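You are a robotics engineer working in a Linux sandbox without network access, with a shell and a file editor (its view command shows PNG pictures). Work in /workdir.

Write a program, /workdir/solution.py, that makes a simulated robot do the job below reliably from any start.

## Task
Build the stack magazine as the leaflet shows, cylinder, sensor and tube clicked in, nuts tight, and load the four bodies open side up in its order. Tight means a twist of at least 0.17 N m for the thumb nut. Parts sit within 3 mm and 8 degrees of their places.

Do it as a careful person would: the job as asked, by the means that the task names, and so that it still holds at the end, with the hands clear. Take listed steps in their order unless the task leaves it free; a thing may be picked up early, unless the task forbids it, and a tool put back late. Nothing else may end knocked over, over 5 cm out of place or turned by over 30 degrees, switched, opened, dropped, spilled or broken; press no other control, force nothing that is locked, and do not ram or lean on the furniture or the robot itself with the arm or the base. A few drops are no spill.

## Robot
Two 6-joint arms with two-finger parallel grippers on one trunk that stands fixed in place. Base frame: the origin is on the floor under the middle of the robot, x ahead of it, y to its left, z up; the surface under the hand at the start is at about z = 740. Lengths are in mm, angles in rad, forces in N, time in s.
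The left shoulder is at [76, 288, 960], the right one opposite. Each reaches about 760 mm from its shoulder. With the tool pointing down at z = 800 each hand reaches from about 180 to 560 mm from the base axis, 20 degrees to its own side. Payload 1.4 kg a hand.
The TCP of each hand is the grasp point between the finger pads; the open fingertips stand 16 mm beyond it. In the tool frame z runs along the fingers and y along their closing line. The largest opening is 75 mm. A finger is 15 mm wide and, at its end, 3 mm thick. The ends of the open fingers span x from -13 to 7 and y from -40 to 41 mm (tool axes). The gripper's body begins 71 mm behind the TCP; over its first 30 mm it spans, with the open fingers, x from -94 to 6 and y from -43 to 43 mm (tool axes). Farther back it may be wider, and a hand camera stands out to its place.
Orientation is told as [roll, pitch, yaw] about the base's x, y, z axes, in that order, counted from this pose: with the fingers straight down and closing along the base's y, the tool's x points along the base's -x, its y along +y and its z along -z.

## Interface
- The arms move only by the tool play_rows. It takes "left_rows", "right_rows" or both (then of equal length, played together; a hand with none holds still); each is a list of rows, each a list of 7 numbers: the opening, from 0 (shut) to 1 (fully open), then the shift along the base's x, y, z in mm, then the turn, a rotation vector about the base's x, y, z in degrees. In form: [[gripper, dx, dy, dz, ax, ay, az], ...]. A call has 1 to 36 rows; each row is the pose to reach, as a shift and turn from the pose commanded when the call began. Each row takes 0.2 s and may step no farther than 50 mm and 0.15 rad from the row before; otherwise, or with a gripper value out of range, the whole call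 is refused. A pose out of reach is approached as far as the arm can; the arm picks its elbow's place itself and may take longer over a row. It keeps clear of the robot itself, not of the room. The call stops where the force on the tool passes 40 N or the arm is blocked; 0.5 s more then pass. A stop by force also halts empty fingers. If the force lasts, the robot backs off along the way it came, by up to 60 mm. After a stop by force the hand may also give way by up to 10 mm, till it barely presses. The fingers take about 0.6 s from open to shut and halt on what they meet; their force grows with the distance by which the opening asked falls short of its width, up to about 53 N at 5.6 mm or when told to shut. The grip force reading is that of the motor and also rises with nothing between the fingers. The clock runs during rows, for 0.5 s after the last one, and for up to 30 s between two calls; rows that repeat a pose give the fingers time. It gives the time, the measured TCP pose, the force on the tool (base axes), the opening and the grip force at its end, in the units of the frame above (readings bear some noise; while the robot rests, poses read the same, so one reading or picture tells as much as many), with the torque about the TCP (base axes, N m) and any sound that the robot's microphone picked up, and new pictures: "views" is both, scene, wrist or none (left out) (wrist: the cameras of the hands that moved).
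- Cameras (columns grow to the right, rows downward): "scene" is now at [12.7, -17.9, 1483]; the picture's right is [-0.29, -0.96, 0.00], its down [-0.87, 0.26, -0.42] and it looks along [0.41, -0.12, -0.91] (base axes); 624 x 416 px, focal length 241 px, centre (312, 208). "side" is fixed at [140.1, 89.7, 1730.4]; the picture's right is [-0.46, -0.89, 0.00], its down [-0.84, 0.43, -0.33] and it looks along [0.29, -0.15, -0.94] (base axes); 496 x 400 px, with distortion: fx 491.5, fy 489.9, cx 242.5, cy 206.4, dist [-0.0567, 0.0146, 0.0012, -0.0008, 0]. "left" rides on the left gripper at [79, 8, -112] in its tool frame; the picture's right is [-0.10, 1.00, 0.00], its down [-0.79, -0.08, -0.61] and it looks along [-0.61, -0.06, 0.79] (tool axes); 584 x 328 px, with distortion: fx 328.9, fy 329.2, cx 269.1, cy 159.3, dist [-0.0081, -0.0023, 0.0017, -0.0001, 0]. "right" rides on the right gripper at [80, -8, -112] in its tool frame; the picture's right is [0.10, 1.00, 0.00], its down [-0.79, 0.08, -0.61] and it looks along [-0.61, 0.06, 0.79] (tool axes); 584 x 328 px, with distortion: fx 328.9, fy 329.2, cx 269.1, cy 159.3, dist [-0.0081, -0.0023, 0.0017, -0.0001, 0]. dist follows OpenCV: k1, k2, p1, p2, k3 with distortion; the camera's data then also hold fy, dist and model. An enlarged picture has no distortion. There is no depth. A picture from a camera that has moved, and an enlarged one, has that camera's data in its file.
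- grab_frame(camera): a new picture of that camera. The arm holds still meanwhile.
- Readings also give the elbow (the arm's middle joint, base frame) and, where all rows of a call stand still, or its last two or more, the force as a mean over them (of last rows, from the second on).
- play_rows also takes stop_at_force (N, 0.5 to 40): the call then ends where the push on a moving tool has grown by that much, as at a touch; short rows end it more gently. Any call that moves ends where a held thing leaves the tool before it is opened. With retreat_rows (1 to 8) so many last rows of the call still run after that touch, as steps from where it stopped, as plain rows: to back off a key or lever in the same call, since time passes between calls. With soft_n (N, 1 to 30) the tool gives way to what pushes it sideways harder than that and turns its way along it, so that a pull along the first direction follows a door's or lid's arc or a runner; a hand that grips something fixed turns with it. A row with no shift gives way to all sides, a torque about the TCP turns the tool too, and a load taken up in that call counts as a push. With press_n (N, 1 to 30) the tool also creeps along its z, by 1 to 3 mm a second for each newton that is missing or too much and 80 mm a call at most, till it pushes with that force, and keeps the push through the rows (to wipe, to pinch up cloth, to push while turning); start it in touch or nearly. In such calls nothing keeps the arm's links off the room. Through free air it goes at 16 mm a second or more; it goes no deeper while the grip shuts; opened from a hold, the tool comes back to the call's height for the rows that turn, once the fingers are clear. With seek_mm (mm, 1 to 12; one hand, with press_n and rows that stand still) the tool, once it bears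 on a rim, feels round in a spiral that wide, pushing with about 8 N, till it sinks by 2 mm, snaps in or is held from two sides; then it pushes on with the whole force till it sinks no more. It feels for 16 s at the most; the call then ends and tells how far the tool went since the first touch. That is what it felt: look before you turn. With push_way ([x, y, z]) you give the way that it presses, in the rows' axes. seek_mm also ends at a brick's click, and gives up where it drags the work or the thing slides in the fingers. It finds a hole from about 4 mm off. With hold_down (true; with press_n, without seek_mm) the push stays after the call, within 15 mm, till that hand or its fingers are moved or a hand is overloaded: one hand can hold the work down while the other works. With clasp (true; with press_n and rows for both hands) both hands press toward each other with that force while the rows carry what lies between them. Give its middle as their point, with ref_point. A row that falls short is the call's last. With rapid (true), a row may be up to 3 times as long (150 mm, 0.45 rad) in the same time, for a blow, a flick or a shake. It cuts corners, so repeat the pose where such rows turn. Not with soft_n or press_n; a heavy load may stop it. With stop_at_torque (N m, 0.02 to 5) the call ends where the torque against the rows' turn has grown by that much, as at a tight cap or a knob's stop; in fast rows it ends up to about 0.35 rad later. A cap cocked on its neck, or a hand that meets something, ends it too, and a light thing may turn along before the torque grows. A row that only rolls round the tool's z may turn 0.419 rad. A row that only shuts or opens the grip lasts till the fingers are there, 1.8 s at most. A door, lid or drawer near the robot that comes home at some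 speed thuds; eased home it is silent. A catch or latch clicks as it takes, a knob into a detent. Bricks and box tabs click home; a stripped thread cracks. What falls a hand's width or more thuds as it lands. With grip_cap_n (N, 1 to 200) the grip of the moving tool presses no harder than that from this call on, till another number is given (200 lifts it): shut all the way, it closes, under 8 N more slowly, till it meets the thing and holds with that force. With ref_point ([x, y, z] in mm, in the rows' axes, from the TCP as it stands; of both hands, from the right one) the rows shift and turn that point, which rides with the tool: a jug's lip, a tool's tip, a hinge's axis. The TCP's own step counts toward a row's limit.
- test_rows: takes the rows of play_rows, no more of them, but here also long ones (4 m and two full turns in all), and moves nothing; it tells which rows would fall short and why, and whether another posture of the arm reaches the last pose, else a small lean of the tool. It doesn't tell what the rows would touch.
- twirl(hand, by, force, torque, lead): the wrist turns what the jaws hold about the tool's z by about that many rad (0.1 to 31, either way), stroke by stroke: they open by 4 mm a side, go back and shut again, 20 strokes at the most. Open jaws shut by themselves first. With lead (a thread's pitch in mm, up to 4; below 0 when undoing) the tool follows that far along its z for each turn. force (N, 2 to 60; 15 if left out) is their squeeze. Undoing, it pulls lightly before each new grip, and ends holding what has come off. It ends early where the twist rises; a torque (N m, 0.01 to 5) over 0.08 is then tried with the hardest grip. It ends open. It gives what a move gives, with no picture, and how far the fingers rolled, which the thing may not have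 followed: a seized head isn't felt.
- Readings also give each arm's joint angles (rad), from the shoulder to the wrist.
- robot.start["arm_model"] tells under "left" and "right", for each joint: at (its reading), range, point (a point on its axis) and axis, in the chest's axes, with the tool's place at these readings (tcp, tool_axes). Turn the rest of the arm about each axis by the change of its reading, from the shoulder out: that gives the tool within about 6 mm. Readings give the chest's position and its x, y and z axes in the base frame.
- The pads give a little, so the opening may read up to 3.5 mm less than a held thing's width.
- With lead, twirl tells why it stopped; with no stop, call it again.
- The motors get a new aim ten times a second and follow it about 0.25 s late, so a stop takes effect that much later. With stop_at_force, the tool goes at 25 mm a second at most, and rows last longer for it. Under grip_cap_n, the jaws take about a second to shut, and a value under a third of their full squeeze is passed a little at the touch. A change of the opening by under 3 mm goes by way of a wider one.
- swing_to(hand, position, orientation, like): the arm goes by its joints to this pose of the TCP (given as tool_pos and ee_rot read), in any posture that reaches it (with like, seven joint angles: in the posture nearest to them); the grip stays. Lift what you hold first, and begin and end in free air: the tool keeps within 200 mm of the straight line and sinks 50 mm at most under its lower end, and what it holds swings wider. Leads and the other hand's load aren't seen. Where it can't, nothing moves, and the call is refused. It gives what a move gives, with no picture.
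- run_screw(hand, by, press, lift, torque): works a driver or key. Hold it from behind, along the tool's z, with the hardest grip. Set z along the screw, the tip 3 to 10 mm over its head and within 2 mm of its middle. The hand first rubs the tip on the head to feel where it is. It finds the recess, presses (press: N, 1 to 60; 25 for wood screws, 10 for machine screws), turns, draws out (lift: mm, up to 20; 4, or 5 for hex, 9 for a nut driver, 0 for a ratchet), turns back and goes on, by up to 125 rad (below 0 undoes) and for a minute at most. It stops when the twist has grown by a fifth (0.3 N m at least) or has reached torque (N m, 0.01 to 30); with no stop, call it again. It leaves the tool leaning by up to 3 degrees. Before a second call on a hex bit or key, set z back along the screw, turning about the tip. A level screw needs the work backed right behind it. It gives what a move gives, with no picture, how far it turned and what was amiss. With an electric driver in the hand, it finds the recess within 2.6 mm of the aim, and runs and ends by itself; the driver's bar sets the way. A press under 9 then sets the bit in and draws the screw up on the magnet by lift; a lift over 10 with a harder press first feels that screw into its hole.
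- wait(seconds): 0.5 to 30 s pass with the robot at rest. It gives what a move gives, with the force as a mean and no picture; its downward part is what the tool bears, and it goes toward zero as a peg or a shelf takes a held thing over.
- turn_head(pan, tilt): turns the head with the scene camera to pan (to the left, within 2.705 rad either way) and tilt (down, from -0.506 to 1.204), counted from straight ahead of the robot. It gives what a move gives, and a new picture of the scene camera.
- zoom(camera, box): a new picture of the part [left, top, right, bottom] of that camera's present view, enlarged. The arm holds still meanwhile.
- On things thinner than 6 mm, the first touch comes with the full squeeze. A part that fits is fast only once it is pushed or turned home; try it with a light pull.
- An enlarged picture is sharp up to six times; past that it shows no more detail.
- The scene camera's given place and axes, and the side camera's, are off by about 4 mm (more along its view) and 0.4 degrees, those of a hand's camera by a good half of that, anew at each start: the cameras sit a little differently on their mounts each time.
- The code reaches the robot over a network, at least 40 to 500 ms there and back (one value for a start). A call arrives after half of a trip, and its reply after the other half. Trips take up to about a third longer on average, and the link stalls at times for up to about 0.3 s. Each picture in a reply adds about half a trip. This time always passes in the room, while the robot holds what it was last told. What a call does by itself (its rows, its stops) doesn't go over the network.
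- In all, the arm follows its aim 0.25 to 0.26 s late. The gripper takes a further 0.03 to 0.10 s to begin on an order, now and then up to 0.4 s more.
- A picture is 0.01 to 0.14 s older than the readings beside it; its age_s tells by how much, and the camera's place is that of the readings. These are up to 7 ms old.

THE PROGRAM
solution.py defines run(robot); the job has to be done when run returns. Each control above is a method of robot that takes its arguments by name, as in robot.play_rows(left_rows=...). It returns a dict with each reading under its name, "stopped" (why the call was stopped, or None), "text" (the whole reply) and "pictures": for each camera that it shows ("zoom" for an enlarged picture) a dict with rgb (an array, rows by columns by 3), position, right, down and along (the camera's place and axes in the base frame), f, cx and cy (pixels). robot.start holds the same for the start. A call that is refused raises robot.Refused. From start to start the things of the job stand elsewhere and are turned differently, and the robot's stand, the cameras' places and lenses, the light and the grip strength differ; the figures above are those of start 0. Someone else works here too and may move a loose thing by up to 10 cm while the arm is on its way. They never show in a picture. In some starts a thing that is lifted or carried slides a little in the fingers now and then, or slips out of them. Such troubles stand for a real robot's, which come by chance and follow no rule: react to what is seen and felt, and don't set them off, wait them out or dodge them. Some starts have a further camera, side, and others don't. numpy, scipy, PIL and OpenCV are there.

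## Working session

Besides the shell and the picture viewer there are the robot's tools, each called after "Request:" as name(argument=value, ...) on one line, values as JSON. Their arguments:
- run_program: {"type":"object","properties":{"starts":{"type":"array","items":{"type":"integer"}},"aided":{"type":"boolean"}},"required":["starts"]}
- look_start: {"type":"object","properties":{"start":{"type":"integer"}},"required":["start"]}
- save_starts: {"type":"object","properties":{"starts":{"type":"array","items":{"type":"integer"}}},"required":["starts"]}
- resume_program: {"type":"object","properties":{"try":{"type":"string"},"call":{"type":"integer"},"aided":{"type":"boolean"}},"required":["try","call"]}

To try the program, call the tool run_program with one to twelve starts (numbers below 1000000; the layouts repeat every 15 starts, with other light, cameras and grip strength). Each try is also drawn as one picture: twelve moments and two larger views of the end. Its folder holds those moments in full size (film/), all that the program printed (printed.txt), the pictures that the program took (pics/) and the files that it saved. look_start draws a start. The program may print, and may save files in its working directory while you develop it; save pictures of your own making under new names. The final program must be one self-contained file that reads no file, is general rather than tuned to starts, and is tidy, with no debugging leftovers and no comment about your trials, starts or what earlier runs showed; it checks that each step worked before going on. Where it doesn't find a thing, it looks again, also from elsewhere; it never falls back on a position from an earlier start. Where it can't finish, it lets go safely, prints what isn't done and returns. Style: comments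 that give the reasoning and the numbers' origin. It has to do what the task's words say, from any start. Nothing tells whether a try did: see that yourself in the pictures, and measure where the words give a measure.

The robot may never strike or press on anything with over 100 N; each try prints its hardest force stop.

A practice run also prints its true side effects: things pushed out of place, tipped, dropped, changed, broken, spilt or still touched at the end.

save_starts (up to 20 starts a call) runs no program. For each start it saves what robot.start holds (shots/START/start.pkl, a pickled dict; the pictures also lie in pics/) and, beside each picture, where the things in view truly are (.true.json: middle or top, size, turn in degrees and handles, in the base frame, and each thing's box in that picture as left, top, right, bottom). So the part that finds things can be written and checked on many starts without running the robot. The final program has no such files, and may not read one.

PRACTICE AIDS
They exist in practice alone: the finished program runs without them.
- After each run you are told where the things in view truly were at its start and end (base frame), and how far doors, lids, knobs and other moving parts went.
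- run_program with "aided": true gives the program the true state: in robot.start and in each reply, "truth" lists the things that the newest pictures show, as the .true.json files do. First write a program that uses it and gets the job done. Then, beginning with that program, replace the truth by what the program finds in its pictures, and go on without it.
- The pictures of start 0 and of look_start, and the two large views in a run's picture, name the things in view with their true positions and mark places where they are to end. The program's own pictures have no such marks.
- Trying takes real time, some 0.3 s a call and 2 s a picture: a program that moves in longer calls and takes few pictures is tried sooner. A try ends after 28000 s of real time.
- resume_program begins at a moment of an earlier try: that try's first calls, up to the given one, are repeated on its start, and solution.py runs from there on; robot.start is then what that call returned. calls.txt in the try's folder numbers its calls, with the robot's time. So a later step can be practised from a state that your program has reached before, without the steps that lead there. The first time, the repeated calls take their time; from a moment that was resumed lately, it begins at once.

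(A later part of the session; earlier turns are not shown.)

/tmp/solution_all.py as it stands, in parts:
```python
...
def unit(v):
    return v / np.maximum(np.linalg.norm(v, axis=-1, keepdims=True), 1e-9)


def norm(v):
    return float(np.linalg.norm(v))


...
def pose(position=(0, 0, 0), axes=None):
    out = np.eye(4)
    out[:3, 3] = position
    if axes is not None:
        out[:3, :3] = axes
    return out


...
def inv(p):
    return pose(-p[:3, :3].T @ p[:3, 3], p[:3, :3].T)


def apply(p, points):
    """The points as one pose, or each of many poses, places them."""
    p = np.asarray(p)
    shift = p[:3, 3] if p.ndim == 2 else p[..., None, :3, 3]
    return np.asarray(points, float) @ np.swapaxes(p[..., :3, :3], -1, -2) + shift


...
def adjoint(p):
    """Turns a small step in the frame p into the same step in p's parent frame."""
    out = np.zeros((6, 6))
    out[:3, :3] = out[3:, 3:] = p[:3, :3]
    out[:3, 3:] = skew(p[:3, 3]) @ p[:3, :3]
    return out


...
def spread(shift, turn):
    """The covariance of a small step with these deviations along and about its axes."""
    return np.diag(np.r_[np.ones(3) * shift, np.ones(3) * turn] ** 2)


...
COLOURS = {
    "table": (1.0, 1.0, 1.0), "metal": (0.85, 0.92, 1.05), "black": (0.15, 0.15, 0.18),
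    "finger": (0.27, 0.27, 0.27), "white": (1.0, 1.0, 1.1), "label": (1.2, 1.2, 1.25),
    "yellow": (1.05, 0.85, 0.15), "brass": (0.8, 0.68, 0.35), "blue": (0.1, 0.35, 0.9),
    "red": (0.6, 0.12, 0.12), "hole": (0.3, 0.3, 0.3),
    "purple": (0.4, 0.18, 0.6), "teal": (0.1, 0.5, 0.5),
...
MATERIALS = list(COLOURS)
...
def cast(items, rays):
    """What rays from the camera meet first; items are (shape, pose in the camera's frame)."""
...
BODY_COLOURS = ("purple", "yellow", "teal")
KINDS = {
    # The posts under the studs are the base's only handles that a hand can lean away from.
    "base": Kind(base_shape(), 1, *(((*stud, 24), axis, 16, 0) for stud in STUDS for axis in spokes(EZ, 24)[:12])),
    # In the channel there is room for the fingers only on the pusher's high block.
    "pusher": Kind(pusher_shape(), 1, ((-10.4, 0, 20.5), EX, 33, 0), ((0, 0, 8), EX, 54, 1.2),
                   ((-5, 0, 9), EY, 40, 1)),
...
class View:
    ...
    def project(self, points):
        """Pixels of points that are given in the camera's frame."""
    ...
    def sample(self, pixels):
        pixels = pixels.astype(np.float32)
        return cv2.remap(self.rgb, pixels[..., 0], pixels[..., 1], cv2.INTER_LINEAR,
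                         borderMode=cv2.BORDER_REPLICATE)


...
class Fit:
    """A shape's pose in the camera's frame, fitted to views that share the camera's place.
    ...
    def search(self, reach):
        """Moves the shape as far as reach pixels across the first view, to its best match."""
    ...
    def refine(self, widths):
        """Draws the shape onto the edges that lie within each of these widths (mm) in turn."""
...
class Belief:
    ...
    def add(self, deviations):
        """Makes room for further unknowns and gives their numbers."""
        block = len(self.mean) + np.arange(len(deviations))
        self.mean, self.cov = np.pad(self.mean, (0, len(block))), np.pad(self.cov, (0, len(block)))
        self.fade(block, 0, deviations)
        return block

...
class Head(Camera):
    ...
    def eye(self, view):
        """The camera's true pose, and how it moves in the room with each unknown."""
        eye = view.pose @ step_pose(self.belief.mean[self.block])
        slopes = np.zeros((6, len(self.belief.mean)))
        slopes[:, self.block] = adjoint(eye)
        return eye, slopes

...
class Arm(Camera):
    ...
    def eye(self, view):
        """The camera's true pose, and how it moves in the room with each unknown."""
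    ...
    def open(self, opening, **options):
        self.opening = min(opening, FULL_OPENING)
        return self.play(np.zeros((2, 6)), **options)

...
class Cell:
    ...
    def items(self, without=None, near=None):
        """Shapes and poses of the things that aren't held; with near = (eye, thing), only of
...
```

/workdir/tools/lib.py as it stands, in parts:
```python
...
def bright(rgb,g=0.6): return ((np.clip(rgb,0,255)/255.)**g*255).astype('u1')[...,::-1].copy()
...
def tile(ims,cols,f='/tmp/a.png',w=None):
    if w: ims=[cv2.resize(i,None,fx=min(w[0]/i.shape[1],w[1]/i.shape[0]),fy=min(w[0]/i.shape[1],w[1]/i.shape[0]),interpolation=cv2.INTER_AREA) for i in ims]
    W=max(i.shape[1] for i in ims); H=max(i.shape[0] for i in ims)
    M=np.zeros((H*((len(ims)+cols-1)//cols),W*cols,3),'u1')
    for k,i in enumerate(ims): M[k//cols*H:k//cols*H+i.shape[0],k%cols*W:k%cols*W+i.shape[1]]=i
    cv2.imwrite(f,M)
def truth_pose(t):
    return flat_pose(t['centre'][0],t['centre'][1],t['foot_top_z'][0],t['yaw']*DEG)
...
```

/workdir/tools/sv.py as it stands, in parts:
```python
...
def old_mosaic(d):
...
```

```bash
cd /workdir; cat src/85_hands.py src/87_fit.py
```

```text
# ---------------------------------------------------------------------------
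# Handling: take a thing, put it down, fit it in.
# ---------------------------------------------------------------------------

def gap(a, b):
    """The shift (mm) and the turn (rad) between two poses."""
    step = pose_step(inv(a) @ b)
    return norm(step[:3]), norm(step[3:])


def sight(arm, thing):
    """Measures a thing in the hand's newest picture; a second try allows that it was nudged."""
    for _ in range(2):
        fit = arm.fit([arm.view], thing)
        if fit.support > 0.4:
            arm.believe(fit)
            return
        thing.doubt(6, 5 * DEG)
    raise Trouble(f"the {thing.name} isn't where it was expected")


def take(arm, thing, hold, width):
    """Closes the fingers on a thing, with the tool at hold in the thing's frame."""
    planned = thing.place
    top = apply(planned, thing.shape.corners)[:, 2].max()
    arm.opening = min(width + ROOM_TO_TAKE, FULL_OPENING)
    arm.travel(arm.raised(planned @ hold, max(top - (planned @ hold)[2, 3] + 28, 30)), look=True)
    sight(arm, thing)
    arm.follow([shifted(thing.place @ hold, 25 * EZ), thing.place @ hold], pace=12, look=True)
    for attempt in range(4):
        sight(arm, thing)
        miss = pose_step(inv(arm.tool) @ thing.place @ hold)
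        if norm(miss[:3] / (1.5, 2, 1.2)) < 1 + attempt / 3 and norm(miss[3:]) < 2.5 * DEG:
            break
        arm.settle(thing.place @ hold)
    else:
        raise Trouble(f"the fingers don't get round the {thing.name}")
    arm.open(0)
    if not width - 4.5 < arm.width < width + 2:
        arm.open(width + ROOM_TO_TAKE)
        raise Trouble(f"the fingers didn't close squarely on the {thing.name}")
    # Closing centres the thing between the pads and squares it with them.
    arm.held = thing
    arm.taken = arm.grip = step_pose(miss * [1, 0, 1, 0, 1, 0]) @ inv(hold)


def check_grip(arm):
    """Measures the held thing in a close picture, once as it was taken and once as if it had slid."""
    points = apply(inv(arm.mount) @ arm.grip, arm.held.shape.corners)
    views = [arm.close_up(points, 8)]
    fit, slid = arm.look_at_held(views, 1), arm.look_at_held(views, 5)
    if slid.support > fit.support + 0.12:
        fit, arm.taken = slid, arm.mount @ slid.place
    if fit.support < 0.35:
        raise Trouble(f"the {arm.held.name} doesn't lie in the fingers as it should")
    arm.grip = arm.mount @ fit.place


def leave(arm, height):
    """Lets go, rises by height and takes a picture."""
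    arm.open(arm.width + 1 + ROOM_TO_LEAVE)
    arm.held = None
    arm.follow([arm.raised(arm.tool, height)], pace=15, look=True)


def put(arm, goal):
    """Sets the held thing down on the table."""
    thing = arm.held
    arm.travel(arm.raised(goal @ inv(arm.grip), 20), look=True)
    check_grip(arm)
    tool = goal @ inv(arm.grip)
    arm.follow([shifted(tool, 12 * EZ), shifted(tool, -0.7 * EZ)], pace=5)
    thing.lay(shifted(goal, ((arm.tool @ arm.grip) - goal)[:3, 3] * [1, 1, 0]), 1.5, 2 * DEG)
    leave(arm, 30)
    sight(arm, thing)


def offset(place, goal, points):
    """How far the worst of these points of a thing at place lies beside its goal."""
    return np.linalg.norm((apply(place, points) - apply(goal, points))[:, :2], axis=1).max()


def line_up(arm, base, seat, points, play):
    """Brings the held thing to seat, in the base's frame, and gives the tool's best pose to aim at.

    Each move ends a little off at random, so later misses are only corrected in part.
    """
    aim = base.place @ seat @ inv(arm.grip)
    for attempt in range(1, 7):
        arm.settle(aim)
        sight(arm, base)
        miss = offset(arm.tool @ arm.grip, base.place @ seat, points)
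        aim = between(arm.tool, base.place @ seat @ inv(arm.grip), max(1 / attempt, (miss - 1) / max(miss, 1)))
        if miss < play * (0.7 + 0.3 * attempt):
            return aim
    raise Trouble(f"the {arm.held.name} can't be lined up")


def drag(move):
    """Pulls the base along by a post; of a long way, only the first 100 mm."""
    arm, base = move.arm, move.thing
    path = move.path if len(move.path) < 9 else move.path[:6]
    take(arm, base, move.hold, move.width)
    arm.held = None  # it stays on the table
    tools = [place @ inv(path[0]) @ arm.tool for place in path[1:]]
    # The soft arm trails its aim by 9 mm under the base's friction.
    lead = 9 * unit((tools[-1] - arm.tool)[:3, 3])
    arm.follow(tools + [shifted(tools[-1], lead)], pace=8)
    arm.play([np.r_[-lead, 0, 0, 0]])
    base.lay(path[-1], 5, 5 * DEG)
    leave(arm, 70)
    sight(arm, base)


# ---------------------------------------------------------------------------
# Fitting the parts in.
# ---------------------------------------------------------------------------

BRIDGE_TOP = 51.9
PITCH = 1.0  # of the studs' M6 thread
# Where to aim beside the seat after a miss, along the camera's view and across it.
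SIDESTEPS = ((0, 0), (0, 0), (0.8, 0), (-0.8, 0), (0, 0.7), (0, -0.7), (1.5, 0), (-1.5, 0))


def height_over(arm, place):
    """How far the held part is above that place on the base, by the newest picture."""
    base = arm.cell.base
    base.doubt(0.5, 0.3 * DEG)
    sight(arm, base)
    return (inv(base.place @ place) @ arm.tool @ arm.grip)[2, 3]


def push_home(arm, seat, place):
    """Pushes the lined-up part down, the harder the surer it is in its guides; tells if it is home."""
    if seat.name.endswith("body"):
        arm.follow([shifted(arm.tool, -6 * EZ)], pace=2, look=True)
        return height_over(arm, place) < 4
    for force in (6, 12, 20, 30) if seat.clicks else (6, 12):
        arm.press(force, 1.6 + seat.depth / 20)
        height = height_over(arm, place)
        if arm.clicked if seat.clicks else height < 2:
            return True
        if height > seat.depth - 2.2:
            # It stands on the rim, whose height is known. That tells how far it is from the
            # camera, which the picture of a small part leaves open by a millimetre or two.
            ray = unit((arm.grip - arm.mount)[:3, 3])
            sink = arm.tool[2, :3] @ ray
            arm.taken = shifted(arm.grip, ray * np.clip((seat.depth - height) * sink / (sink ** 2 + 0.2), -2, 2))
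            return False
    return False


def insert(arm, seat, place):
    """Brings the held part to its place on the base. After a miss it lifts it and tries again."""
    base, thing = arm.cell.base, arm.held
    points = thing.shape.corners * [1, 1, 0] if len(thing.kind.spins) < ROUND else np.zeros((1, 3))
    arm.travel(base.place @ shifted(place, (seat.depth + 12) * EZ) @ inv(arm.grip), look=True)
    arm.clicked = False
    for along, across in SIDESTEPS:
        check_grip(arm)
        sight(arm, base)
        side = (inv(base.place) @ arm.tool)[:3, 1]
        above = shifted(place, along * np.cross(side, EZ) + across * side + (seat.depth + 3) * EZ)
        aim = line_up(arm, base, above, points, seat.play)
        arm.follow([aim, shifted(aim, -7 * EZ)], pace=1.2)
        if push_home(arm, seat, place):
            return
        # A light pull tells a part that is fast, though no click was heard, from a loose one.
        arm.follow([shifted(arm.tool, 5 * EZ)], pace=2, look=True)
        if seat.clicks and height_over(arm, place) < 1:
            return
        arm.follow([base.place @ shifted(above, 5 * EZ) @ inv(arm.grip)], pace=4, look=True)
    raise Trouble(f"the {thing.name} doesn't go in")


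def seated(arm, thing, shift, turn):
    """Measures a fitted part, which may be that far off: its pose on the base, and the fit's support."""
    fit = arm.fit([arm.view], thing, spread(shift, turn))
    return inv(thing.host.place) @ arm.eye(arm.view)[0] @ fit.place, fit.support


def arc_round(arm, nut):
    """The longest sweep, clockwise and under half a turn, that the upright hand can make round a nut.

    At this height the pads cover the nut all along its way, and their tips clear the bridge by 4 mm.
    """
    point = apply(nut.host.place, (*nut.seat[:2, 3], BRIDGE_TOP + 10))
    out = point - SHOULDERS[arm.name]
    yaws = np.arctan2(out[1], out[0]) + np.arange(2.1, -2.1, -0.13)
    tools = np.array([flat_pose(*point, yaw) for yaw in yaws]) @ pose(-DOWN @ PAD, DOWN)
    free = (arm.slack(tools) > LEAST_SLACK) & (arm.cell.relief(nut).clearance(tools, cached_points(32)) > -1)
    runs = [list(run) for ok, run in itertools.groupby(range(len(free)), free.__getitem__) if ok]
    run = max(runs, key=len, default=[])
    if len(run) < 8:
        raise Trouble(f"the {arm.name} hand has no room to turn the nut")
    spare = max(len(run) - 27, 0) // 2
    return tools[run[spare:spare + 27]]


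def turn_nut(arm, nut, turns, **options):
    """Turns the gripped nut clockwise through these angles; gives the twist that is felt at the end."""
    axis, tool = pose(nut.place[:3, 3]), arm.tool
    tools = [axis @ flat_pose(0, 0, -PITCH * turn / (2 * np.pi), -turn) @ inv(axis) @ tool for turn in turns]
    reply = arm.play([row_to(arm.reading, arm.reading_for(tool)) for tool in tools], **options)
    return reply[arm.name + "_moment"][2]


def tighten(arm, nut):
    """Runs a nut down its stud, stroke by stroke, and pulls it tight.

    Once it bears on the bridge the twist grows by 1 N m for each rad, and at about 0.4 N m the
    pads slip, which spares the thread. The stop at 0.3 N m includes the joints' friction, so a
    further 0.35 rad follows, and the twist must then stand well over the 0.17 N m asked for.
    """
    base = nut.host
    free = []  # the twist that is felt while the nut runs freely
    for stroke in range(60):
        tools = arc_round(arm, nut)
        here = np.argmin([gap(arm.tool, tool)[1] for tool in tools])
        arm.open(32)
        arm.play_poses([arm.reading_for(tool) for tool in (*tools[here::-1], tools[0])], arm.reading, views="wrist")
        for attempt in range(3):
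            base.doubt(0.5, 0.3 * DEG)
            sight(arm, base)
            tools = arc_round(arm, nut)
            if norm((arm.tool - tools[0])[:3, 3]) < 3 + attempt:
                break
            arm.settle(tools[0])
        place, support = seated(arm, nut, (0.2, 0.2, 2), 0.5 * DEG)
        arm.open(0)
        if not 18 < arm.width < 24:
            raise Trouble("the fingers didn't close squarely on the nut")
        if support > 0.4:
            nut.seat = shifted(nut.seat, (place - nut.seat)[2, 3] * EZ)
        start = arm.reading
        twist = turn_nut(arm, nut, 0.13 * np.arange(1, len(tools) - 3), stop_at_torque=0.3)
        stopped = arm.reply["stopped"]
        nut.seat = shifted(nut.seat, -PITCH * gap(start, arm.reading)[1] / (2 * np.pi) * EZ)
        if nut.seat[2, 3] > BRIDGE_TOP + 0.6:
            free += [] if stopped else [twist]
        elif stopped or nut.seat[2, 3] < BRIDGE_TOP:
            twist = turn_nut(arm, nut, np.minimum(0.05 * np.arange(1, 10), 0.35))
            if twist - np.median(free or [0.06]) > 0.22:
                return
    raise Trouble("the nut doesn't get tight")
```

```bash
cd /workdir; for f in dev/shim.py dev/common.py dev/ins.py dev/e4.py dev/e6.py tools/build.sh tools/lib.py tools/sv.py tools/show.py tools/resume.py tools/front.json tools/simplan.py; do echo "#### $f"; cat $f; done
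```

```text
#### dev/shim.py


# ======================= development shim (not part of the final program) =======================
import pickle, time, traceback
np.set_printoptions(suppress=True, precision=2, linewidth=170)
NAMES={'magazine base':'base','pusher block':'pusher','tube bridge':'bridge','feed cylinder':'cylinder','light sensor':'sensor','thumb nut':'nut','stack tube':'tube','wide-bore cylinder body':'body'}
class Shim:
    def __init__(s,robot):
        s.r=robot; s.start=robot.start; s.Refused=robot.Refused; s.log=[]; s.truth=robot.start.get('truth'); s.t=0; s.n=RESUME[0] if RESUME else 0; s.marks={}
    def __getattr__(s,name):
        def f(**k):
            r=getattr(s.r,name)(**k); s.n+=1
            s.log.append((name,k,r)); s.t=r.get('t',s.t)
            if r.get('truth'): s.truth=r['truth']
            return r
        return f
    def save(s,extra=None): pickle.dump((s.start,s.log,s.marks),open("log.pkl","wb"))
def tpose(t): return flat_pose(t['centre'][0],t['centre'][1],t['foot_top_z'][0],t['yaw']*DEG)
def true_of(cell,thing,place=None):
    place=thing.place if place is None else place
    c=[t for t in cell.robot.truth or [] if NAMES.get(t['name'])==thing.name.split()[-1]]
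    return min(c,key=lambda t:norm(np.subtract(t['centre'],place[:3,3]))) if c else None
def fmt(p): return f'{p[:3,3]} yaw {yaw_of(p)/DEG:.1f} tilt {tilt_of(p)/DEG:.1f}'
def tfmt(t): return t and f"{t['centre'][:2]} z{t['foot_top_z']} yaw {t['yaw']} tilt {t['tilt']}"
def stepf(p): s=pose_step(p); return f'{s[:3]} {s[3:]/DEG}'
def status(arm,tag=''):
    r=arm.reply; h=arm.name
    print(f"[{arm.cell.robot.n} t={r['t']}] {tag} {h} tool {arm.tool[:3,3]} F {r[h+'_wrist_force']} M {r[h+'_moment']} w {r[h+'_gripper_width']} gf {r[h+'_gripper_force']} stop {r['stopped']}",
          {k:v for k,v in r.items() if 'joints allow' not in k and not k.startswith(('left_','right_','chest','head','pictures','text','truth','stopped')) and k!='t'})
def truth_survey(cell):
    cell.robot.turn_head(pan=0.0,tilt=1.0); v=cell.head.frame()
    for t in cell.robot.truth:
        if t['name'] in NAMES:
            n=NAMES[t['name']]
            if n=='body':
                c=v.sample(v.project(apply(inv(v.pose),[[np.add(t['centre'],(-14,0,5))]])))[0,0]
                n=min(BODY_COLOURS,key=lambda k:norm(unit(np.array(COLOURS[k]))-unit(c)))+' body'
            th=Thing(cell.belief,n,tpose(t)); th.lay(tpose(t),3,3*DEG); cell.things.append(th)
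        else:
            s=Shape(50)
            for k in range(8): s.box((-215,215),(-100+k*193/8,100),(0,265*(k+1)/8),'white')
            cell.fixtures.append((s,tpose(t)))
    s=Shape(500); s.box((0,1100),(425,800),(0,900),'white'); cell.fixtures.append((s,pose((0,0,740))))
    print([t.name for t in cell.things])
import io,base64,zlib
RESUME=None
class _P(pickle.Pickler):
    def persistent_id(s,o):
        if isinstance(o,Shim): return ('robot',)
        if isinstance(o,View): return ('view',)
        if isinstance(o,dict) and 'pictures' in o: return ('reply',)
        if isinstance(o,type) and globals().get(o.__name__) is o: return ('cls',o.__name__)
        if isinstance(o,(Kind,Shape)):
            for n,k in KINDS.items():
                if o is k: return ('kind',n)
                if o is k.shape: return ('shape',n)
def _loads(b,robot):
    class U(pickle.Unpickler):
        def persistent_load(s,p):
            return {'robot':lambda:robot,'view':lambda:None,'reply':lambda:None,'cls':lambda:globals()[p[1]],'kind':lambda:KINDS[p[1]],'shape':lambda:KINDS[p[1]].shape}[p[0]]()
    return U(io.BytesIO(b)).load()
def checkpoint(cell,tag,obj=None):
    f=io.BytesIO(); _P(f).dump((cell,obj)); cell.robot.marks[tag]=(cell.robot.n,f.getvalue()); print(f'## checkpoint {tag} call {cell.robot.n} t={cell.robot.t}')
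def restore(robot):
    n,b=RESUME; cell,obj=_loads(zlib.decompress(base64.b64decode(b)),robot)
    for a in cell.arms: a.take(robot.start)
    for c in cell.arms+[cell.head]: c.frame()
    return cell,obj
#### dev/common.py
def run(robot):
    robot=Shim(robot)
    try: main(robot)
    except Exception: print(traceback.format_exc()[-1200:])
    robot.save()
PARKS={'left':pose((230,315,980),DOWN),'right':pose((200,-400,980),rot(-35*DEG*EZ)@DOWN)}
def park(arm):
    if gap(arm.tool,PARKS[arm.name])[0]>40: arm.travel(PARKS[arm.name])
def begin(robot,front,left):
    cell=Cell(robot)
    for arm in cell.arms: print('fingers',arm.find_fingers(),stepf(inv(arm.given_mount)@arm.mount))
    for arm in cell.arms: arm.follow(arm.sweep(arm.tool,PARKS[arm.name]))
    truth_survey(cell); cell.base=cell.things[0]; cell.table_front=front; cell.wall=left; cell.seats=seats_for(['purple','yellow','teal','purple']); return cell
def solo(arm):
    for a in arm.cell.arms:
        if a is not arm: park(a)
def d(m): return f"{m.thing.name}:{m.arm.name[0]} lean {tilt_of(m.goal@m.hold@pose(axes=DOWN))/DEG:.0f} w{m.width} cost {m.cost:.1f} to {m.goal[:2,3]} {yaw_of(m.goal)/DEG:.0f}"
def relocate(m):
    print('== relocate',d(m)); solo(m.arm); take(m.arm,m.thing,m.hold,m.width); put(m.arm,m.goal); print('   put',fmt(m.thing.place),'|',tfmt(true_of(m.arm.cell,m.thing)))
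#### dev/ins.py
VERBOSE=False
_fit=Camera.fit
def fit(self,views,thing,*a,**k):
    f=_fit(self,views,thing,*a,**k)
    if VERBOSE or f.support<0.6: print(f'    [{self.cell.robot.n}] fit {self.name} {thing.name} sup {f.support:.2f} len {f.length:.0f} innov {stepf(inv(f.guess)@f.place)}')
    return f
Camera.fit=fit
_cg=check_grip
def check_grip(arm):
    t=arm.taken; _cg(arm); print(f'    [{arm.cell.robot.n}] grip {arm.held.name} {"SLID" if arm.taken is not t else ""} {stepf(arm.grip@inv(t))}')
def now(cell,arm,seat): return stepf(pose(axes=seat[:3,:3])@inv(cell.base.place@seat)@arm.tool@arm.grip@pose(axes=seat[:3,:3].T))
_ho=height_over
def height_over(arm,place):
    h=_ho(arm,place); r=arm.reply; print(f'    [{arm.cell.robot.n}] at',now(arm.cell,arm,place),'F',r[arm.name+'_wrist_force'],r.get('heard','')); return h
_lu=line_up
def line_up(arm,base,seat,points,play):
    n=arm.cell.robot.n; a=_lu(arm,base,seat,points,play); print(f'    [{arm.cell.robot.n}] lined in',arm.cell.robot.n-n,now(arm.cell,arm,seat)); return a
_tn=turn_nut
def turn_nut(arm,nut,turns,**o):
    t=_tn(arm,nut,turns,**o)
    if arm.reply['stopped'] or not o or VERBOSE: print(f'    [{arm.cell.robot.n}] nut h {nut.seat[2,3]:.2f} rows {len(turns)} twist {t} {(arm.reply["stopped"] or "")[:40]}')
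    return t
def calibrate(cell):
    base=cell.things[0]
    for arm in cell.arms:
        for roll,lean,h in ((0,.3,150),(1.2,.2,130),(-1.2,.2,130)):
            arm.travel(arm.vantage(base.place[:3,3],roll,h),look=True); sight(arm,base)
        park(arm)
def fill(cell,seat):
    while True:
        m,end=plan_step(cell,seat)
        if end: break
        relocate(m)
    print('=====',d(m)); arm,thing,base=m.arm,m.thing,cell.base; solo(arm); S=inv(base.place)@m.goal
    take(arm,thing,m.hold,m.width); checkpoint(cell,seat.name+' taken',(arm,thing,S,seat))
    insert(arm,seat,S)
    seat.part=thing; thing.host,thing.seat=base,S
    if seat.name=='nut': arm.held=None; tighten(arm,thing)
    leave(arm,45); sight(arm,base); p,sup=seated(arm,thing,1,1*DEG)
    print('   seated',stepf(inv(S)@p),f'{sup:.2f}','TRUE',tfmt(true_of(cell,thing)),'base',tfmt(true_of(cell,base)),arm.reply.get('heard'))
    checkpoint(cell,thing.name+' done')
#### dev/e4.py
def fill(cell,seat,force=(10,15,22)):
    while True:
        m,end=plan_step(cell,seat)
        if end: break
        relocate(m)
    print('=====',d(m)); arm,thing,base=m.arm,m.thing,cell.base; solo(arm); S=inv(base.place)@m.goal
    take(arm,thing,m.hold,m.width); status(arm,'took')
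    arm.travel(shifted(base.place@S,(seat.depth+12)*EZ)@inv(arm.grip),look=True); check_grip(arm); sight(arm,base)
    line_up(arm,base,shifted(S,(seat.depth+2.5)*EZ),thing.shape.corners*[1,1,0]*(len(thing.kind.spins)<3),seat.play)
    print('lined',now(cell,arm,S)); checkpoint(cell,seat.name+' lined',(arm,thing,S,seat))
    if seat.name=='nut': return
    z=arm.tool
    arm.follow([shifted(z,-6*EZ)],pace=1.5); print('down',now(cell,arm,S)); status(arm)
    c=arm.press(6,2.4); print('press6',c,now(cell,arm,S)); status(arm)
    if (inv(base.place@S)@arm.tool@arm.grip)[2,3]>seat.depth-2:
        c=arm.press(10,1,seek_mm=3); print('seek',now(cell,arm,S)); status(arm); print(arm.reply['text'][:600])
    for f in force:
        if not c: c=arm.press(f,1.6); print('press',f,c,now(cell,arm,S)); status(arm)
    seat.part=thing; done(cell,arm,thing,S)
def main(robot):
    cell,_=restore(robot)
    while (mv:=plan_drag(cell)):
        print('drag',d(mv))
        while in_lane(cell,mv): relocate(plan_aside(cell,mv,mv.goal))
        checkpoint(cell,'cleared',mv); solo(mv.arm)
        drag(mv); print('dragged',fmt(cell.base.place),'|',tfmt(true_of(cell,cell.base))); checkpoint(cell,'dragged')
    fill(cell,cell.seats[0],()); fill(cell,cell.seats[1]); fill(cell,cell.seats[2]); fill(cell,cell.seats[3],()); fill(cell,cell.seats[4])
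#### dev/e6.py
def main(robot):
    cell,(arm,thing,S,seat)=restore(robot); base=cell.base
    insert(arm,seat,S); seat.part=thing; thing.host,thing.seat=base,S
    leave(arm,70); sight(arm,base); p,sup=seated(arm,thing,1,1*DEG)
    print('   seated',stepf(inv(S)@p),f'{sup:.2f}','TRUE',tfmt(true_of(cell,thing)),'base',tfmt(true_of(cell,base)),arm.reply.get('heard'))
    checkpoint(cell,'tube done')
    for seat in cell.seats:
        if not seat.part: fill(cell,seat)
    for a in cell.arms: park(a)
    cell.head.frame(); cell.head.close_up(apply(inv(cell.head.view.pose),base.corners),30)
#### tools/build.sh
#!/bin/sh
# build.sh [extra files] -> solution.py
cd /workdir; cat src/[0-9]*.py "$@" > solution.py; python3 -m py_compile solution.py
#### tools/lib.py
import glob,os,pickle,sys
import numpy as np
np.set_printoptions(suppress=True,precision=2,linewidth=170)
_src=''.join(open(f).read() for f in sorted(glob.glob('/workdir/src/[0-9]*.py')))
exec(compile(_src,'solution_all','exec'))
open('/tmp/solution_all.py','w').write(_src)
def loadlog(n):
    return pickle.load(open(glob.glob(f'/workdir/runs/{n:03d}_*/log.pkl')[0],'rb'))
def bright(rgb,g=0.6): return ((np.clip(rgb,0,255)/255.)**g*255).astype('u1')[...,::-1].copy()
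def draw(view,items,sc=2,g=0.6,crop=False,others=()):
    im=cv2.resize(bright(view.rgb,g),None,fx=sc,fy=sc,interpolation=cv2.INTER_CUBIC); allp=[]
    for k,(sh,pl) in enumerate(items):
        p=Probes(view,sh,pl,[it for j,it in enumerate(items) if j!=k]+list(others))
        for u,s in zip(p.pixels,p.signed):
            c=(u+0.5)*sc-0.5
            cv2.circle(im,(int(c[0]*16),int(c[1]*16)),14,(0,0,255) if s else (0,200,0),-1,cv2.LINE_AA,4)
        allp.append(p.pixels)
    if crop:
        a=np.concatenate(allp)
        if len(a):
            lo=np.maximum((a.min(0)-15)*sc,0).astype(int); hi=((a.max(0)+15)*sc).astype(int)
            im=im[lo[1]:hi[1],lo[0]:hi[0]]
    return im
def tile(ims,cols,f='/tmp/a.png',w=None):
    if w: ims=[cv2.resize(i,None,fx=min(w[0]/i.shape[1],w[1]/i.shape[0]),fy=min(w[0]/i.shape[1],w[1]/i.shape[0]),interpolation=cv2.INTER_AREA) for i in ims]
    W=max(i.shape[1] for i in ims); H=max(i.shape[0] for i in ims)
    M=np.zeros((H*((len(ims)+cols-1)//cols),W*cols,3),'u1')
    for k,i in enumerate(ims): M[k//cols*H:k//cols*H+i.shape[0],k%cols*W:k%cols*W+i.shape[1]]=i
    cv2.imwrite(f,M)
def truth_pose(t):
    return flat_pose(t['centre'][0],t['centre'][1],t['foot_top_z'][0],t['yaw']*DEG)
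def opened(d):
    d=glob.glob(f'/workdir/runs/{int(d):03d}_*')[0] if str(d).isdigit() else '/workdir/runs/'+d
    start,log,marks=pickle.load(open(d+'/log.pkl','rb'))
    total=len(open(d+'/calls.txt').read().strip().split('\n')); off=total-len(log)
    return start,{off+1+k:e for k,e in enumerate(log)},marks
#### tools/sv.py
exec(open('/workdir/tools/lib.py').read())
def old_mosaic(d):
    start,log,marks=opened(d); whole=[r for n,k,r in log.values() if n=='turn_head'][-1]
    pic=dict(whole['pictures']['scene']); H,W=pic['rgb'].shape[:2]; big=np.zeros((4*H,4*W,3),'u1'); boxes=[]; truth={}
    for n,k,r in log.values():
        if n=='zoom':
            b=np.array(k['box']); boxes.append(b); big[int(4*b[1]):int(4*b[3]),int(4*b[0]):int(4*b[2])]=r['pictures']['zoom']['rgb']
        for t in r.get('truth') or []: truth[t['name'],tuple(t['centre'])]=t
    lo=np.min(boxes,0)[:2]; hi=np.max(boxes,0)[2:]
    pic.update(rgb=big[int(4*lo[1]):int(4*hi[1]),int(4*lo[0]):int(4*hi[0])],f=4*pic['f'],cx=4*(pic['cx']-lo[0]),cy=4*(pic['cy']-lo[1]))
    return View(pic),list(truth.values())
#### tools/show.py
# show.py RUN call... : pictures of these calls (negative = from the end)
exec(open('/workdir/tools/lib.py').read())
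d=sys.argv[1]; d=glob.glob(f'/workdir/runs/{int(d):03d}_*')[0] if d.isdigit() else '/workdir/runs/'+d
start,log,marks=pickle.load(open(d+'/log.pkl','rb'))
total=len(open(d+'/calls.txt').read().strip().split('\n')); off=total-len(log); ims=[]
for c in map(int,sys.argv[2:]):
    c=c if c>0 else total+1+c
    n,k,r=log[c-off-1]
    for name,p in r.get('pictures',{}).items():
        im=bright(p['rgb'],0.7); cv2.putText(im,f'{c} {name}',(5,15),0,0.5,(0,0,255),1); ims.append(im)
tile(ims,min(3,len(ims)))
#### tools/resume.py
import sys,glob,pickle,zlib,base64
n,tag=int(sys.argv[1]),sys.argv[2]
d=glob.glob(f'/workdir/runs/{n:03d}_*')[0]
m=pickle.load(open(d+'/log.pkl','rb'))[2]
if tag not in m: print({k:v[0] for k,v in m.items()}); sys.exit(1)
c,b=m[tag]; open('/workdir/dev/state.py','w').write(f'RESUME=({c},{base64.b64encode(zlib.compress(b))!r})\n'); print(d,'call',c)
#### tools/front.json
{"0": [242.0, 500.0], "1": [240.0, 508.0], "2": [242.0, 444.0], "3": [290.0, 444.0], "4": [340.0, 494.0], "5": [238.0, 434.0], "6": [345, 446.0], "7": [240, 436.0], "8": [238.0, 436.0], "9": [346.0, 496.0], "10": [240.0, 490.0], "11": [290, 500.0], "12": [238.0, 452.0], "13": [290, 484.0], "14": [240, 450]}#### tools/simplan.py
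exec(open('/workdir/tools/lib.py').read())
import json,time,traceback
NAMES={'magazine base':'base','pusher block':'pusher','tube bridge':'bridge','feed cylinder':'cylinder','light sensor':'sensor','thumb nut':'nut','stack tube':'tube','wide-bore cylinder body':'body'}
FRONT=json.load(open('/workdir/tools/front.json')) if os.path.exists('/workdir/tools/front.json') else {}
class R: pass
def make(s):
    r=R(); r.start=pickle.load(open(f'/workdir/shots/{s}/start.pkl','rb')); cell=Cell(r); th={}
    for f in glob.glob(f'/workdir/shots/{s}/pics/*.true.json'):
        for t in json.load(open(f))['things']: th[(t['name'],tuple(t['centre']))]=t
    cols=['purple','yellow','teal','purple']; cell.seats=seats_for(cols); leaf=None
    for t in th.values():
        if t['name'] in NAMES:
            n=NAMES[t['name']]
            if n=='body': n=cols.pop(0)+' body'
            cell.things.append(Thing(cell.belief,n,truth_pose(t)))
            if n=='base': cell.base=cell.things[-1]
        else: leaf=truth_pose(t)
    front,left=FRONT[str(s)]
    if leaf is None: leaf=flat_pose(front+490,30,740,-np.pi/2)
    sh=Shape(50)
    for k in range(8): sh.box((-215,215),(-100+k*150/8,100),(0,265*(k+1)/8),'white')
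    cell.fixtures.append((sh,leaf))
    sh=Shape(500); sh.box((0,1100),(left,800),(0,900),'white'); cell.fixtures.append((sh,pose((0,0,740))))
    cell.table_front=front; cell.wall=left
    return cell
def picture(cell,tag,lane=None):
    im=np.full((330,480,3),255,'u1'); k=0.42
    P=lambda p:(int(240-p[1]*k),int(330-(p[0]-170)*k))
    for h in HANDS: cv2.circle(im,P(SHOULDERS[h]),int(486*k),(200,200,200),1)
    cv2.line(im,P((cell.table_front,500)),P((cell.table_front,-500)),(0,0,255))
    for sh,pl in cell.items()+cell.fixtures:
        cv2.polylines(im,[np.array([P(q) for q in outline_of(apply(pl,sh.corners))])],True,(0,0,0),1)
    if lane is not None: cv2.polylines(im,[np.array([P(q) for q in lane])],True,(255,0,0),1)
    cv2.putText(im,tag,(5,15),0,0.5,(0,0,0)); return im
def d(m): return f"{m.thing.name[:6]}:{m.arm.name[0]}{tilt_of(m.goal@m.hold@pose(axes=DOWN))/DEG:.0f}({m.cost:.1f})"
def sim(cell,tag,ims):
    out=[]; t0=time.time()
    try:
        mv=plan_drag(cell); lane=lane_of(mv); out.append(f'drag {d(mv)} to {mv.goal[:2,3].round()} {yaw_of(mv.goal)/DEG:.0f} [{time.time()-t0:.0f}s]')
        while in_lane(cell,mv):
            m=plan_aside(cell,mv,mv.goal); m.thing.lay(m.goal,1,1); out.append('aside '+d(m))
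        cell.base.lay(mv.goal,1,1); ims.append(picture(cell,tag,lane))
        again=plan_drag(cell); out.append('AGAIN '+d(again) if again else '')
        for seat in cell.seats:
            for k in range(6):
                m,end=plan_step(cell,seat)
                if end:
                    seat.part=m.thing; m.thing.host,m.thing.seat=cell.base,inv(cell.base.place)@m.goal; out.append(d(m))
                    if 'body' in seat.name: m.thing.seat=pose((-45,0,13))
                    if 'nut' in seat.name: m.thing.seat=shifted(seat.pose,-8*EZ)
                    break
                m.thing.lay(m.goal,1,1); out.append('STOP '+d(m))
            else: out.append('FAIL '+seat.name)
    except Trouble as e: out.append('TROUBLE '+str(e))
    print(tag,' | '.join(out),f'[{time.time()-t0:.0f}s]',flush=True)
if __name__=='__main__':
    ims=[]
    for s in map(int,sys.argv[2:]): sim(make(s),str(s),ims)
    tile(ims,4,sys.argv[1])
```

```bash
cd /workdir; export OMP_NUM_THREADS=1; ls runs | tr '\n' ' '; cat > /tmp/t1.py <<'E'
exec(open('/workdir/tools/sv.py').read())
for s in (15,):
    v,tr=old_mosaic(f'015_start{s}')
    print(v.size,v.f,v.centre,v.pose)
    cv2.imwrite('/tmp/a.png',bright(v.rgb,0.8))
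    for t in tr: print(t)
E
python3 /tmp/t1.py
```

```text
003_start9 004_start12 005_start8 006_start9 007_start14 007_start7 008_start0 009_start14 010_start14 011_start14 011_start2 012_start14 013_start2 014_start2 015_start15 015_start16 015_start17 015_start18 015_start19 015_start20 015_start21 015_start22 016_start1 017_start1 018_start1 019_start1 020_start1 021_start1 022_start1 023_start1 024_start1 025_start1 026_start1 027_start1 028_start1 [1872  832] [1170.8 1170.8] [935.5 415.5] [[   0.     -0.78    0.62   30.2 ]
 [  -1.     -0.      0.     -0.  ]
 [   0.     -0.62   -0.78 1498.9 ]
 [   0.      0.      0.      1.  ]]
{'name': 'magazine base', 'centre': [515.0, 23.0, 771.0], 'size': [244.0, 140.0, 63.0], 'yaw': -102.0, 'tilt': 0, 'foot_top_z': [740.0, 803.0]}
{'name': 'pusher block', 'centre': [536.0, 229.0, 751.0], 'size': [54.0, 40.0, 22.0], 'yaw': -124.0, 'tilt': 0, 'foot_top_z': [740.0, 762.0]}
{'name': 'tube bridge', 'centre': [356.0, 146.0, 747.0], 'size': [56.0, 140.0, 14.0], 'yaw': 164.0, 'tilt': 0, 'foot_top_z': [740.0, 754.0]}
{'name': 'wide-bore cylinder body', 'centre': [357.0, -107.0, 752.0], 'size': [40.0, 40.0, 25.0], 'yaw': -95.0, 'tilt': 0, 'foot_top_z': [740.0, 765.0]}
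{'name': 'wide-bore cylinder body', 'centre': [270.0, -98.0, 752.0], 'size': [40.0, 40.0, 25.0], 'yaw': 69.0, 'tilt': 0, 'foot_top_z': [740.0, 765.0]}
{'name': 'wide-bore cylinder body', 'centre': [352.0, -302.0, 752.0], 'size': [40.0, 40.0, 25.0], 'yaw': -130.0, 'tilt': 0, 'foot_top_z': [740.0, 765.0]}
{'name': 'wide-bore cylinder body', 'centre': [330.0, -193.0, 752.0], 'size': [40.0, 40.0, 25.0], 'yaw': 10.0, 'tilt': 0, 'foot_top_z': [740.0, 765.0]}
{'name': 'feed cylinder', 'centre': [336.0, 17.0, 756.0], 'size': [95.0, 22.0, 32.0], 'yaw': 29.0, 'tilt': 0, 'foot_top_z': [740.0, 772.0]}
{'name': 'light sensor', 'centre': [256.0, 142.0, 761.0], 'size': [24.0, 16.0, 42.0], 'yaw': -49.0, 'tilt': 0, 'foot_top_z': [740.0, 782.0]}
{'name': 'thumb nut', 'centre': [527.0, -346.0, 746.0], 'size': [22.0, 21.0, 12.0], 'yaw': -159.0, 'tilt': 0, 'foot_top_z': [740.0, 752.0]}
{'name': 'thumb nut', 'centre': [491.0, -295.0, 746.0], 'size': [22.0, 21.0, 12.0], 'yaw': 17.0, 'tilt': 0, 'foot_top_z': [740.0, 752.0]}
{'name': 'stack tube', 'centre': [521.0, -224.0, 782.0], 'size': [48.0, 48.0, 84.0], 'yaw': 147.0, 'tilt': 0, 'foot_top_z': [740.0, 824.0]}
```

View /tmp/a.png

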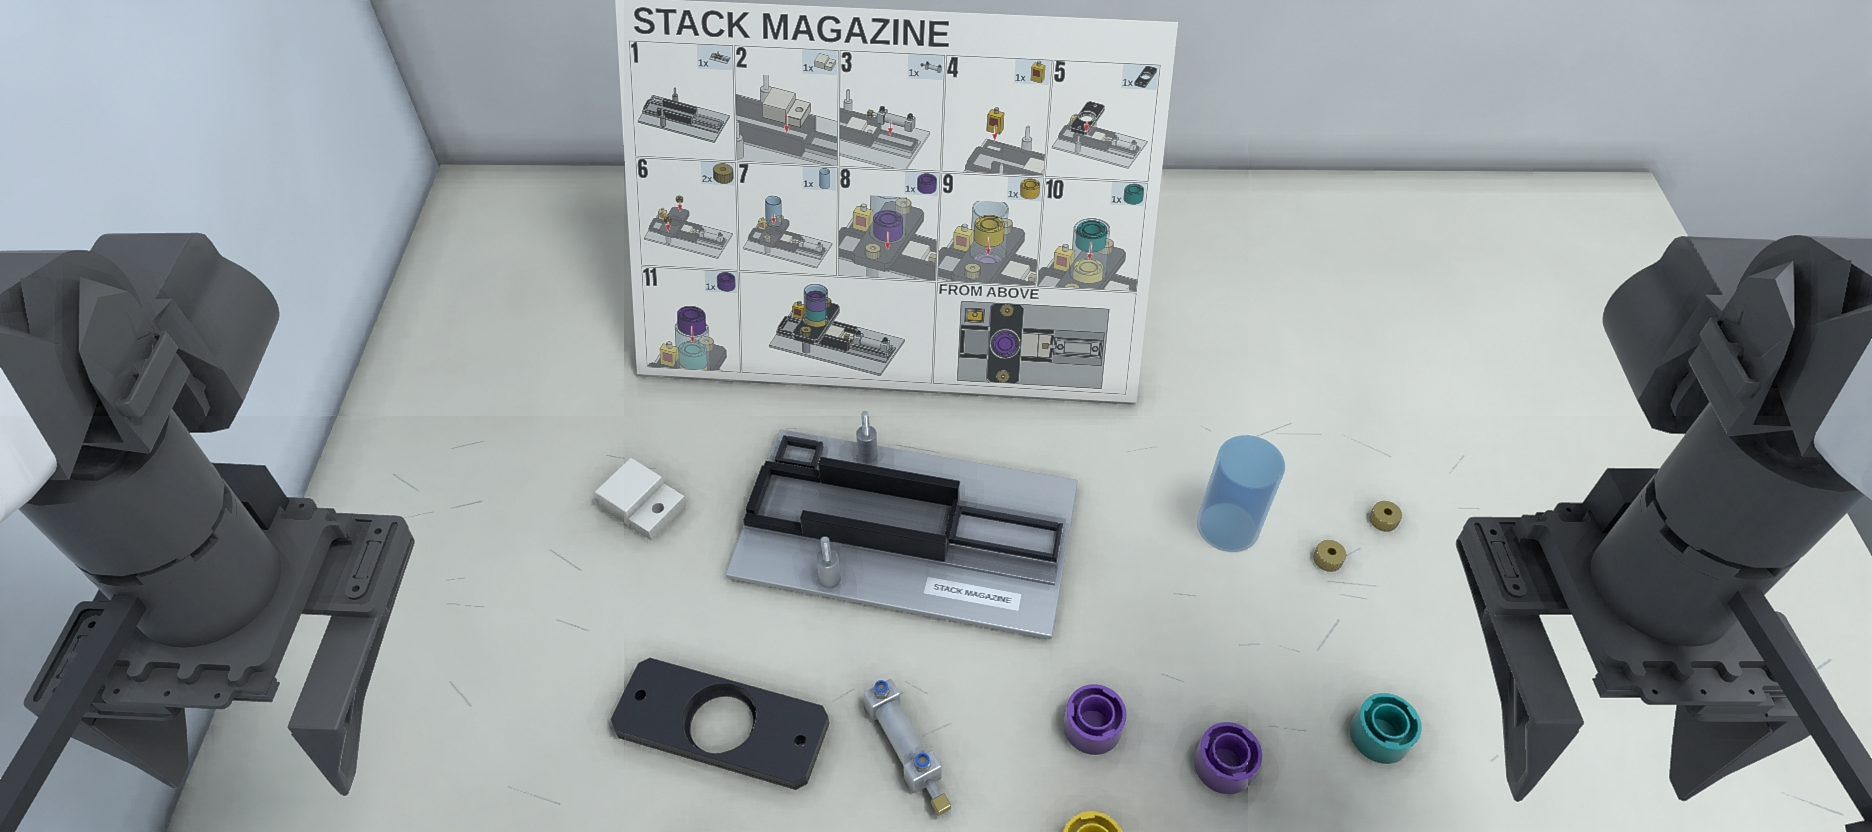

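```bash
cd /workdir; export OMP_NUM_THREADS=1; cat >> tools/sv.py <<'E'
NAMES={'magazine base':'base','pusher block':'pusher','tube bridge':'bridge','feed cylinder':'cylinder','light sensor':'sensor','thumb nut':'nut','stack tube':'tube','wide-bore cylinder body':'body'}
def rays_of(v,px): return unit(np.concatenate([(px-v.centre)/v.f,np.ones(px.shape[:-1]+(1,))],-1))
def ground_of(v,eye,px,z=740):
    r=rays_of(v,px)@eye[:3,:3].T; return eye[:3,3]+r*((z-eye[2,3])/r[...,2:])
E
cat > /tmp/t2.py <<'E'
exec(open('/workdir/tools/sv.py').read())
stats={}; ims=[]; store={}
for s in range(15,23):
    v,tr=old_mosaic(f'015_start{s}')
    H,W=v.rgb.shape[:2]; px=np.stack(np.meshgrid(np.arange(W),np.arange(H)),-1).astype(float)
    g=ground_of(v,v.pose,px); on=(g[...,0]>350)&(g[...,0]<640)&(np.abs(g[...,1])<360)
    lg=np.log(cv2.GaussianBlur(v.rgb,(0,0),0.8)+8)
    x,y=(g[...,0]-450)/300,g[...,1]/400
    T=np.stack([x**i*y**j for i in range(3) for j in range(3-i)],-1)
    sel=on[::6,::6]; A=T[::6,::6][sel]; B=lg[::6,::6][sel]; keep=np.abs(B-np.median(B,0)).max(1)<0.15
    for _ in range(3):
        c=np.linalg.lstsq(A[keep],B[keep],rcond=None)[0]; keep=np.abs(B-A@c).max(1)<0.06
    r=lg-T@c
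    F=np.stack([r.mean(-1),r[...,0]-r[...,1],r[...,2]-r[...,1]],-1)
    print(s,'table',np.exp(c[0])-8,'f',v.f[0]/4)
    lab=np.full((H,W),-1); placed=[]
    for t in tr:
        if t['name'] not in NAMES: print('   ',t); continue
        n=NAMES[t['name']]; P=inv(v.pose)@truth_pose(t)
        if n=='body':
            cc=v.sample(v.project(apply(inv(v.pose),[[np.add(t['centre'],(-14,0,5))]])))[0,0]
            n=min(BODY_COLOURS,key=lambda k:norm(unit(np.array(COLOURS[k]))-unit(cc)))+' body'
        sh=KINDS[n].shape; cov=adjoint(inv(truth_pose(t))@pose(truth_pose(t)[:3,3]))@spread((8,8,1),(0.002,0.002,0.02))@adjoint(inv(truth_pose(t))@pose(truth_pose(t)[:3,3])).T
        f=Fit([v],sh,P,cov).search(20).refine([2.5,1.5,0.8]); placed.append((n,f.support))
        if f.support<0.4: continue
        q=v.project(apply(f.place,sh.corners)); lo=np.maximum(q.min(0)-3,0).astype(int); hi=np.minimum(q.max(0)+3,v.size).astype(int)
        p=px[lo[1]:hi[1],lo[0]:hi[0]]; clear=sh.clear; sh.clear=False
        d,nn,m=cast([(sh,f.place)],rays_of(v,p.reshape(-1,2))); sh.clear=clear
        m=m.reshape(p.shape[:2]); FF=F[lo[1]:hi[1],lo[0]:hi[0]]
        for k in set(m.flat):
            core=ndimage.binary_erosion(m==k,iterations=1)
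            if core.sum()>3: stats.setdefault((n if k else '',MATERIALS[k]),[]).append(FF[core])
    print('   ',' '.join(f'{n[:6]}:{u:.2f}' for n,u in placed))
    stats.setdefault(('far','table'),[]).append(F[on][::50])
    if s in (16,19): ims+= [np.clip(128+F[...,0]*400,0,255).astype('u1')[...,None].repeat(3,2),np.clip(128+F[...,2]*1000,0,255).astype('u1')[...,None].repeat(3,2)]
for k,a in sorted(stats.items()):
    per=np.array([np.median(b,0) for b in a]); a=np.concatenate(a)
    q=np.percentile(a,[10,50,90],axis=0).T
    print(f'{k[0]:12s}{k[1]:7s}',' | '.join(' '.join(f'{x:5.2f}' for x in r) for r in q),'sd of medians',per.std(0))
tile(ims,2,w=(936,500))
E
python3 /tmp/t2.py
```

```text
15 table [175.72 182.39 178.29] f 292.7
    base:0.94 pusher:0.80 bridge:0.99 purple:0.89 yellow:0.92 teal b:0.92 purple:0.91 cylind:0.61 sensor:0.00 nut:0.93 nut:0.98 tube:0.97
16 table [170.62 173.1  164.27] f 279.1
    base:0.89 pusher:0.86 bridge:0.90 purple:0.70 yellow:0.79 teal b:0.71 purple:0.80 cylind:0.57 sensor:0.63 nut:0.85 nut:0.75 tube:0.68
17 table [121.57 132.84 132.24] f 249.1
    base:0.90 pusher:0.99 bridge:0.99 purple:0.73 yellow:0.65 teal b:0.82 purple:0.88 cylind:0.63 sensor:0.75 nut:0.79 nut:0.94 tube:0.67
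18 table [145.34 151.74 148.8 ] f 296.3
    base:0.94 pusher:0.86 bridge:0.99 purple:0.95 yellow:0.87 teal b:0.91 purple:0.90 cylind:0.66 sensor:0.76 nut:0.92 nut:0.80 tube:0.96
19 table [109.07 112.29 105.64] f 259.3
    base:0.93 pusher:0.82 bridge:0.99 purple:0.91 yellow:0.79 teal b:0.72 purple:0.88 cylind:0.58 sensor:0.84 nut:0.88 nut:0.91 tube:0.94
20 table [138.98 147.59 151.25] f 320.7
    base:0.96 pusher:0.88 bridge:0.96 purple:0.92 purple:0.27 teal b:0.90 purple:0.94 cylind:0.69 sensor:0.00 nut:0.97 nut:0.89 tube:0.98
21 table [131.94 134.29 129.59] f 264.8
    base:0.94 pusher:0.84 bridge:0.99 purple:0.81 yellow:0.78 teal b:0.72 purple:0.82 cylind:0.71 sensor:0.78 nut:0.96 nut:0.89 tube:0.94
22 table [132.95 138.45 134.64] f 248.9
    base:0.93 pusher:0.94 bridge:0.96 purple:0.93 yellow:0.87 teal b:0.86 purple:0.94 cylind:0.62 sensor:0.82 nut:0.95 nut:0.82 tube:0.99
            table   -0.37 -0.09  0.02 | -0.01  0.00  0.01 | -0.01 -0.00  0.01 sd of medians [0.09 0.   0.01]
base        black   -2.42 -1.90 -1.54 | -0.08 -0.04 -0.01 |  0.11  0.16  0.19 sd of medians [0.09 0.   0.  ]
base        label   -0.23  0.12  0.19 | -0.04 -0.03 -0.02 |  0.09  0.10  0.11 sd of medians [0.02 0.   0.  ]
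base        metal   -0.91 -0.38 -0.15 | -0.05 -0.04 -0.03 |  0.09  0.11  0.12 sd of medians [0.04 0.   0.  ]
bridge      black   -1.59 -1.34 -1.28 | -0.06 -0.04 -0.02 |  0.08  0.16  0.18 sd of medians [0.03 0.   0.01]
cylinder    blue    -0.78 -0.66 -0.43 | -0.53 -0.35 -0.22 |  0.47  0.58  0.64 sd of medians [0.1  0.09 0.05]
cylinder    brass   -0.84 -0.68 -0.41 |  0.06  0.08  0.10 | -0.42 -0.39 -0.26 sd of medians [0.1  0.01 0.02]
cylinder    metal   -0.61 -0.32 -0.14 | -0.06 -0.04 -0.01 |  0.04  0.09  0.12 sd of medians [0.05 0.   0.  ]
far         table   -0.78 -0.02  0.03 | -0.04 -0.00  0.01 | -0.01  0.00  0.12 sd of medians [0.01 0.   0.  ]
nut         brass   -0.98 -0.64 -0.51 |  0.06  0.09  0.10 | -0.43 -0.40 -0.28 sd of medians [0.06 0.01 0.01]
nut         hole    -2.15 -1.73 -1.46 |  0.13  0.17  0.22 | -0.94 -0.76 -0.52 sd of medians [0.2  0.04 0.15]
purple body hole    -2.15 -1.70 -1.20 |  0.34  0.53  0.65 |  0.77  1.07  1.25 sd of medians [0.1  0.04 0.04]
purple body purple  -1.34 -0.92 -0.56 |  0.17  0.32  0.41 |  0.41  0.67  0.88 sd of medians [0.05 0.03 0.04]
pusher      hole    -0.94 -0.73 -0.60 | -0.01  0.00  0.01 |  0.00  0.01  0.03 sd of medians [0.03 0.   0.  ]
pusher      white   -0.33  0.11  0.17 | -0.01 -0.00  0.01 |  0.01  0.03  0.04 sd of medians [0.03 0.   0.  ]
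sensor      metal   -0.93 -0.42 -0.20 | -0.01  0.08  0.18 | -1.25 -0.25  0.04 sd of medians [0.09 0.04 0.21]
sensor      red     -0.86 -0.77 -0.65 |  0.22  0.28  0.38 | -0.42 -0.10 -0.02 sd of medians [0.05 0.05 0.05]
sensor      yellow  -0.72 -0.54 -0.38 |  0.12  0.16  0.18 | -1.29 -1.05 -0.50 sd of medians [0.05 0.01 0.11]
teal body   hole    -2.09 -1.73 -1.27 | -1.70 -1.30 -0.93 |  0.04  0.06  0.08 sd of medians [0.07 0.13 0.  ]
teal body   teal    -1.35 -0.93 -0.55 | -1.10 -0.81 -0.47 |  0.02  0.04  0.06 sd of medians [0.04 0.07 0.01]
tube        blue    -0.62 -0.43 -0.31 | -0.31 -0.27 -0.17 |  0.17  0.22  0.31 sd of medians [0.07 0.03 0.01]
yellow body hole    -1.81 -1.52 -1.04 |  0.18  0.24  0.30 | -1.97 -1.53 -1.04 sd of medians [0.12 0.01 0.18]
yellow body yellow  -1.20 -0.78 -0.30 |  0.12  0.15  0.20 | -1.28 -0.95 -0.59 sd of medians [0.2  0.01 0.06]
```

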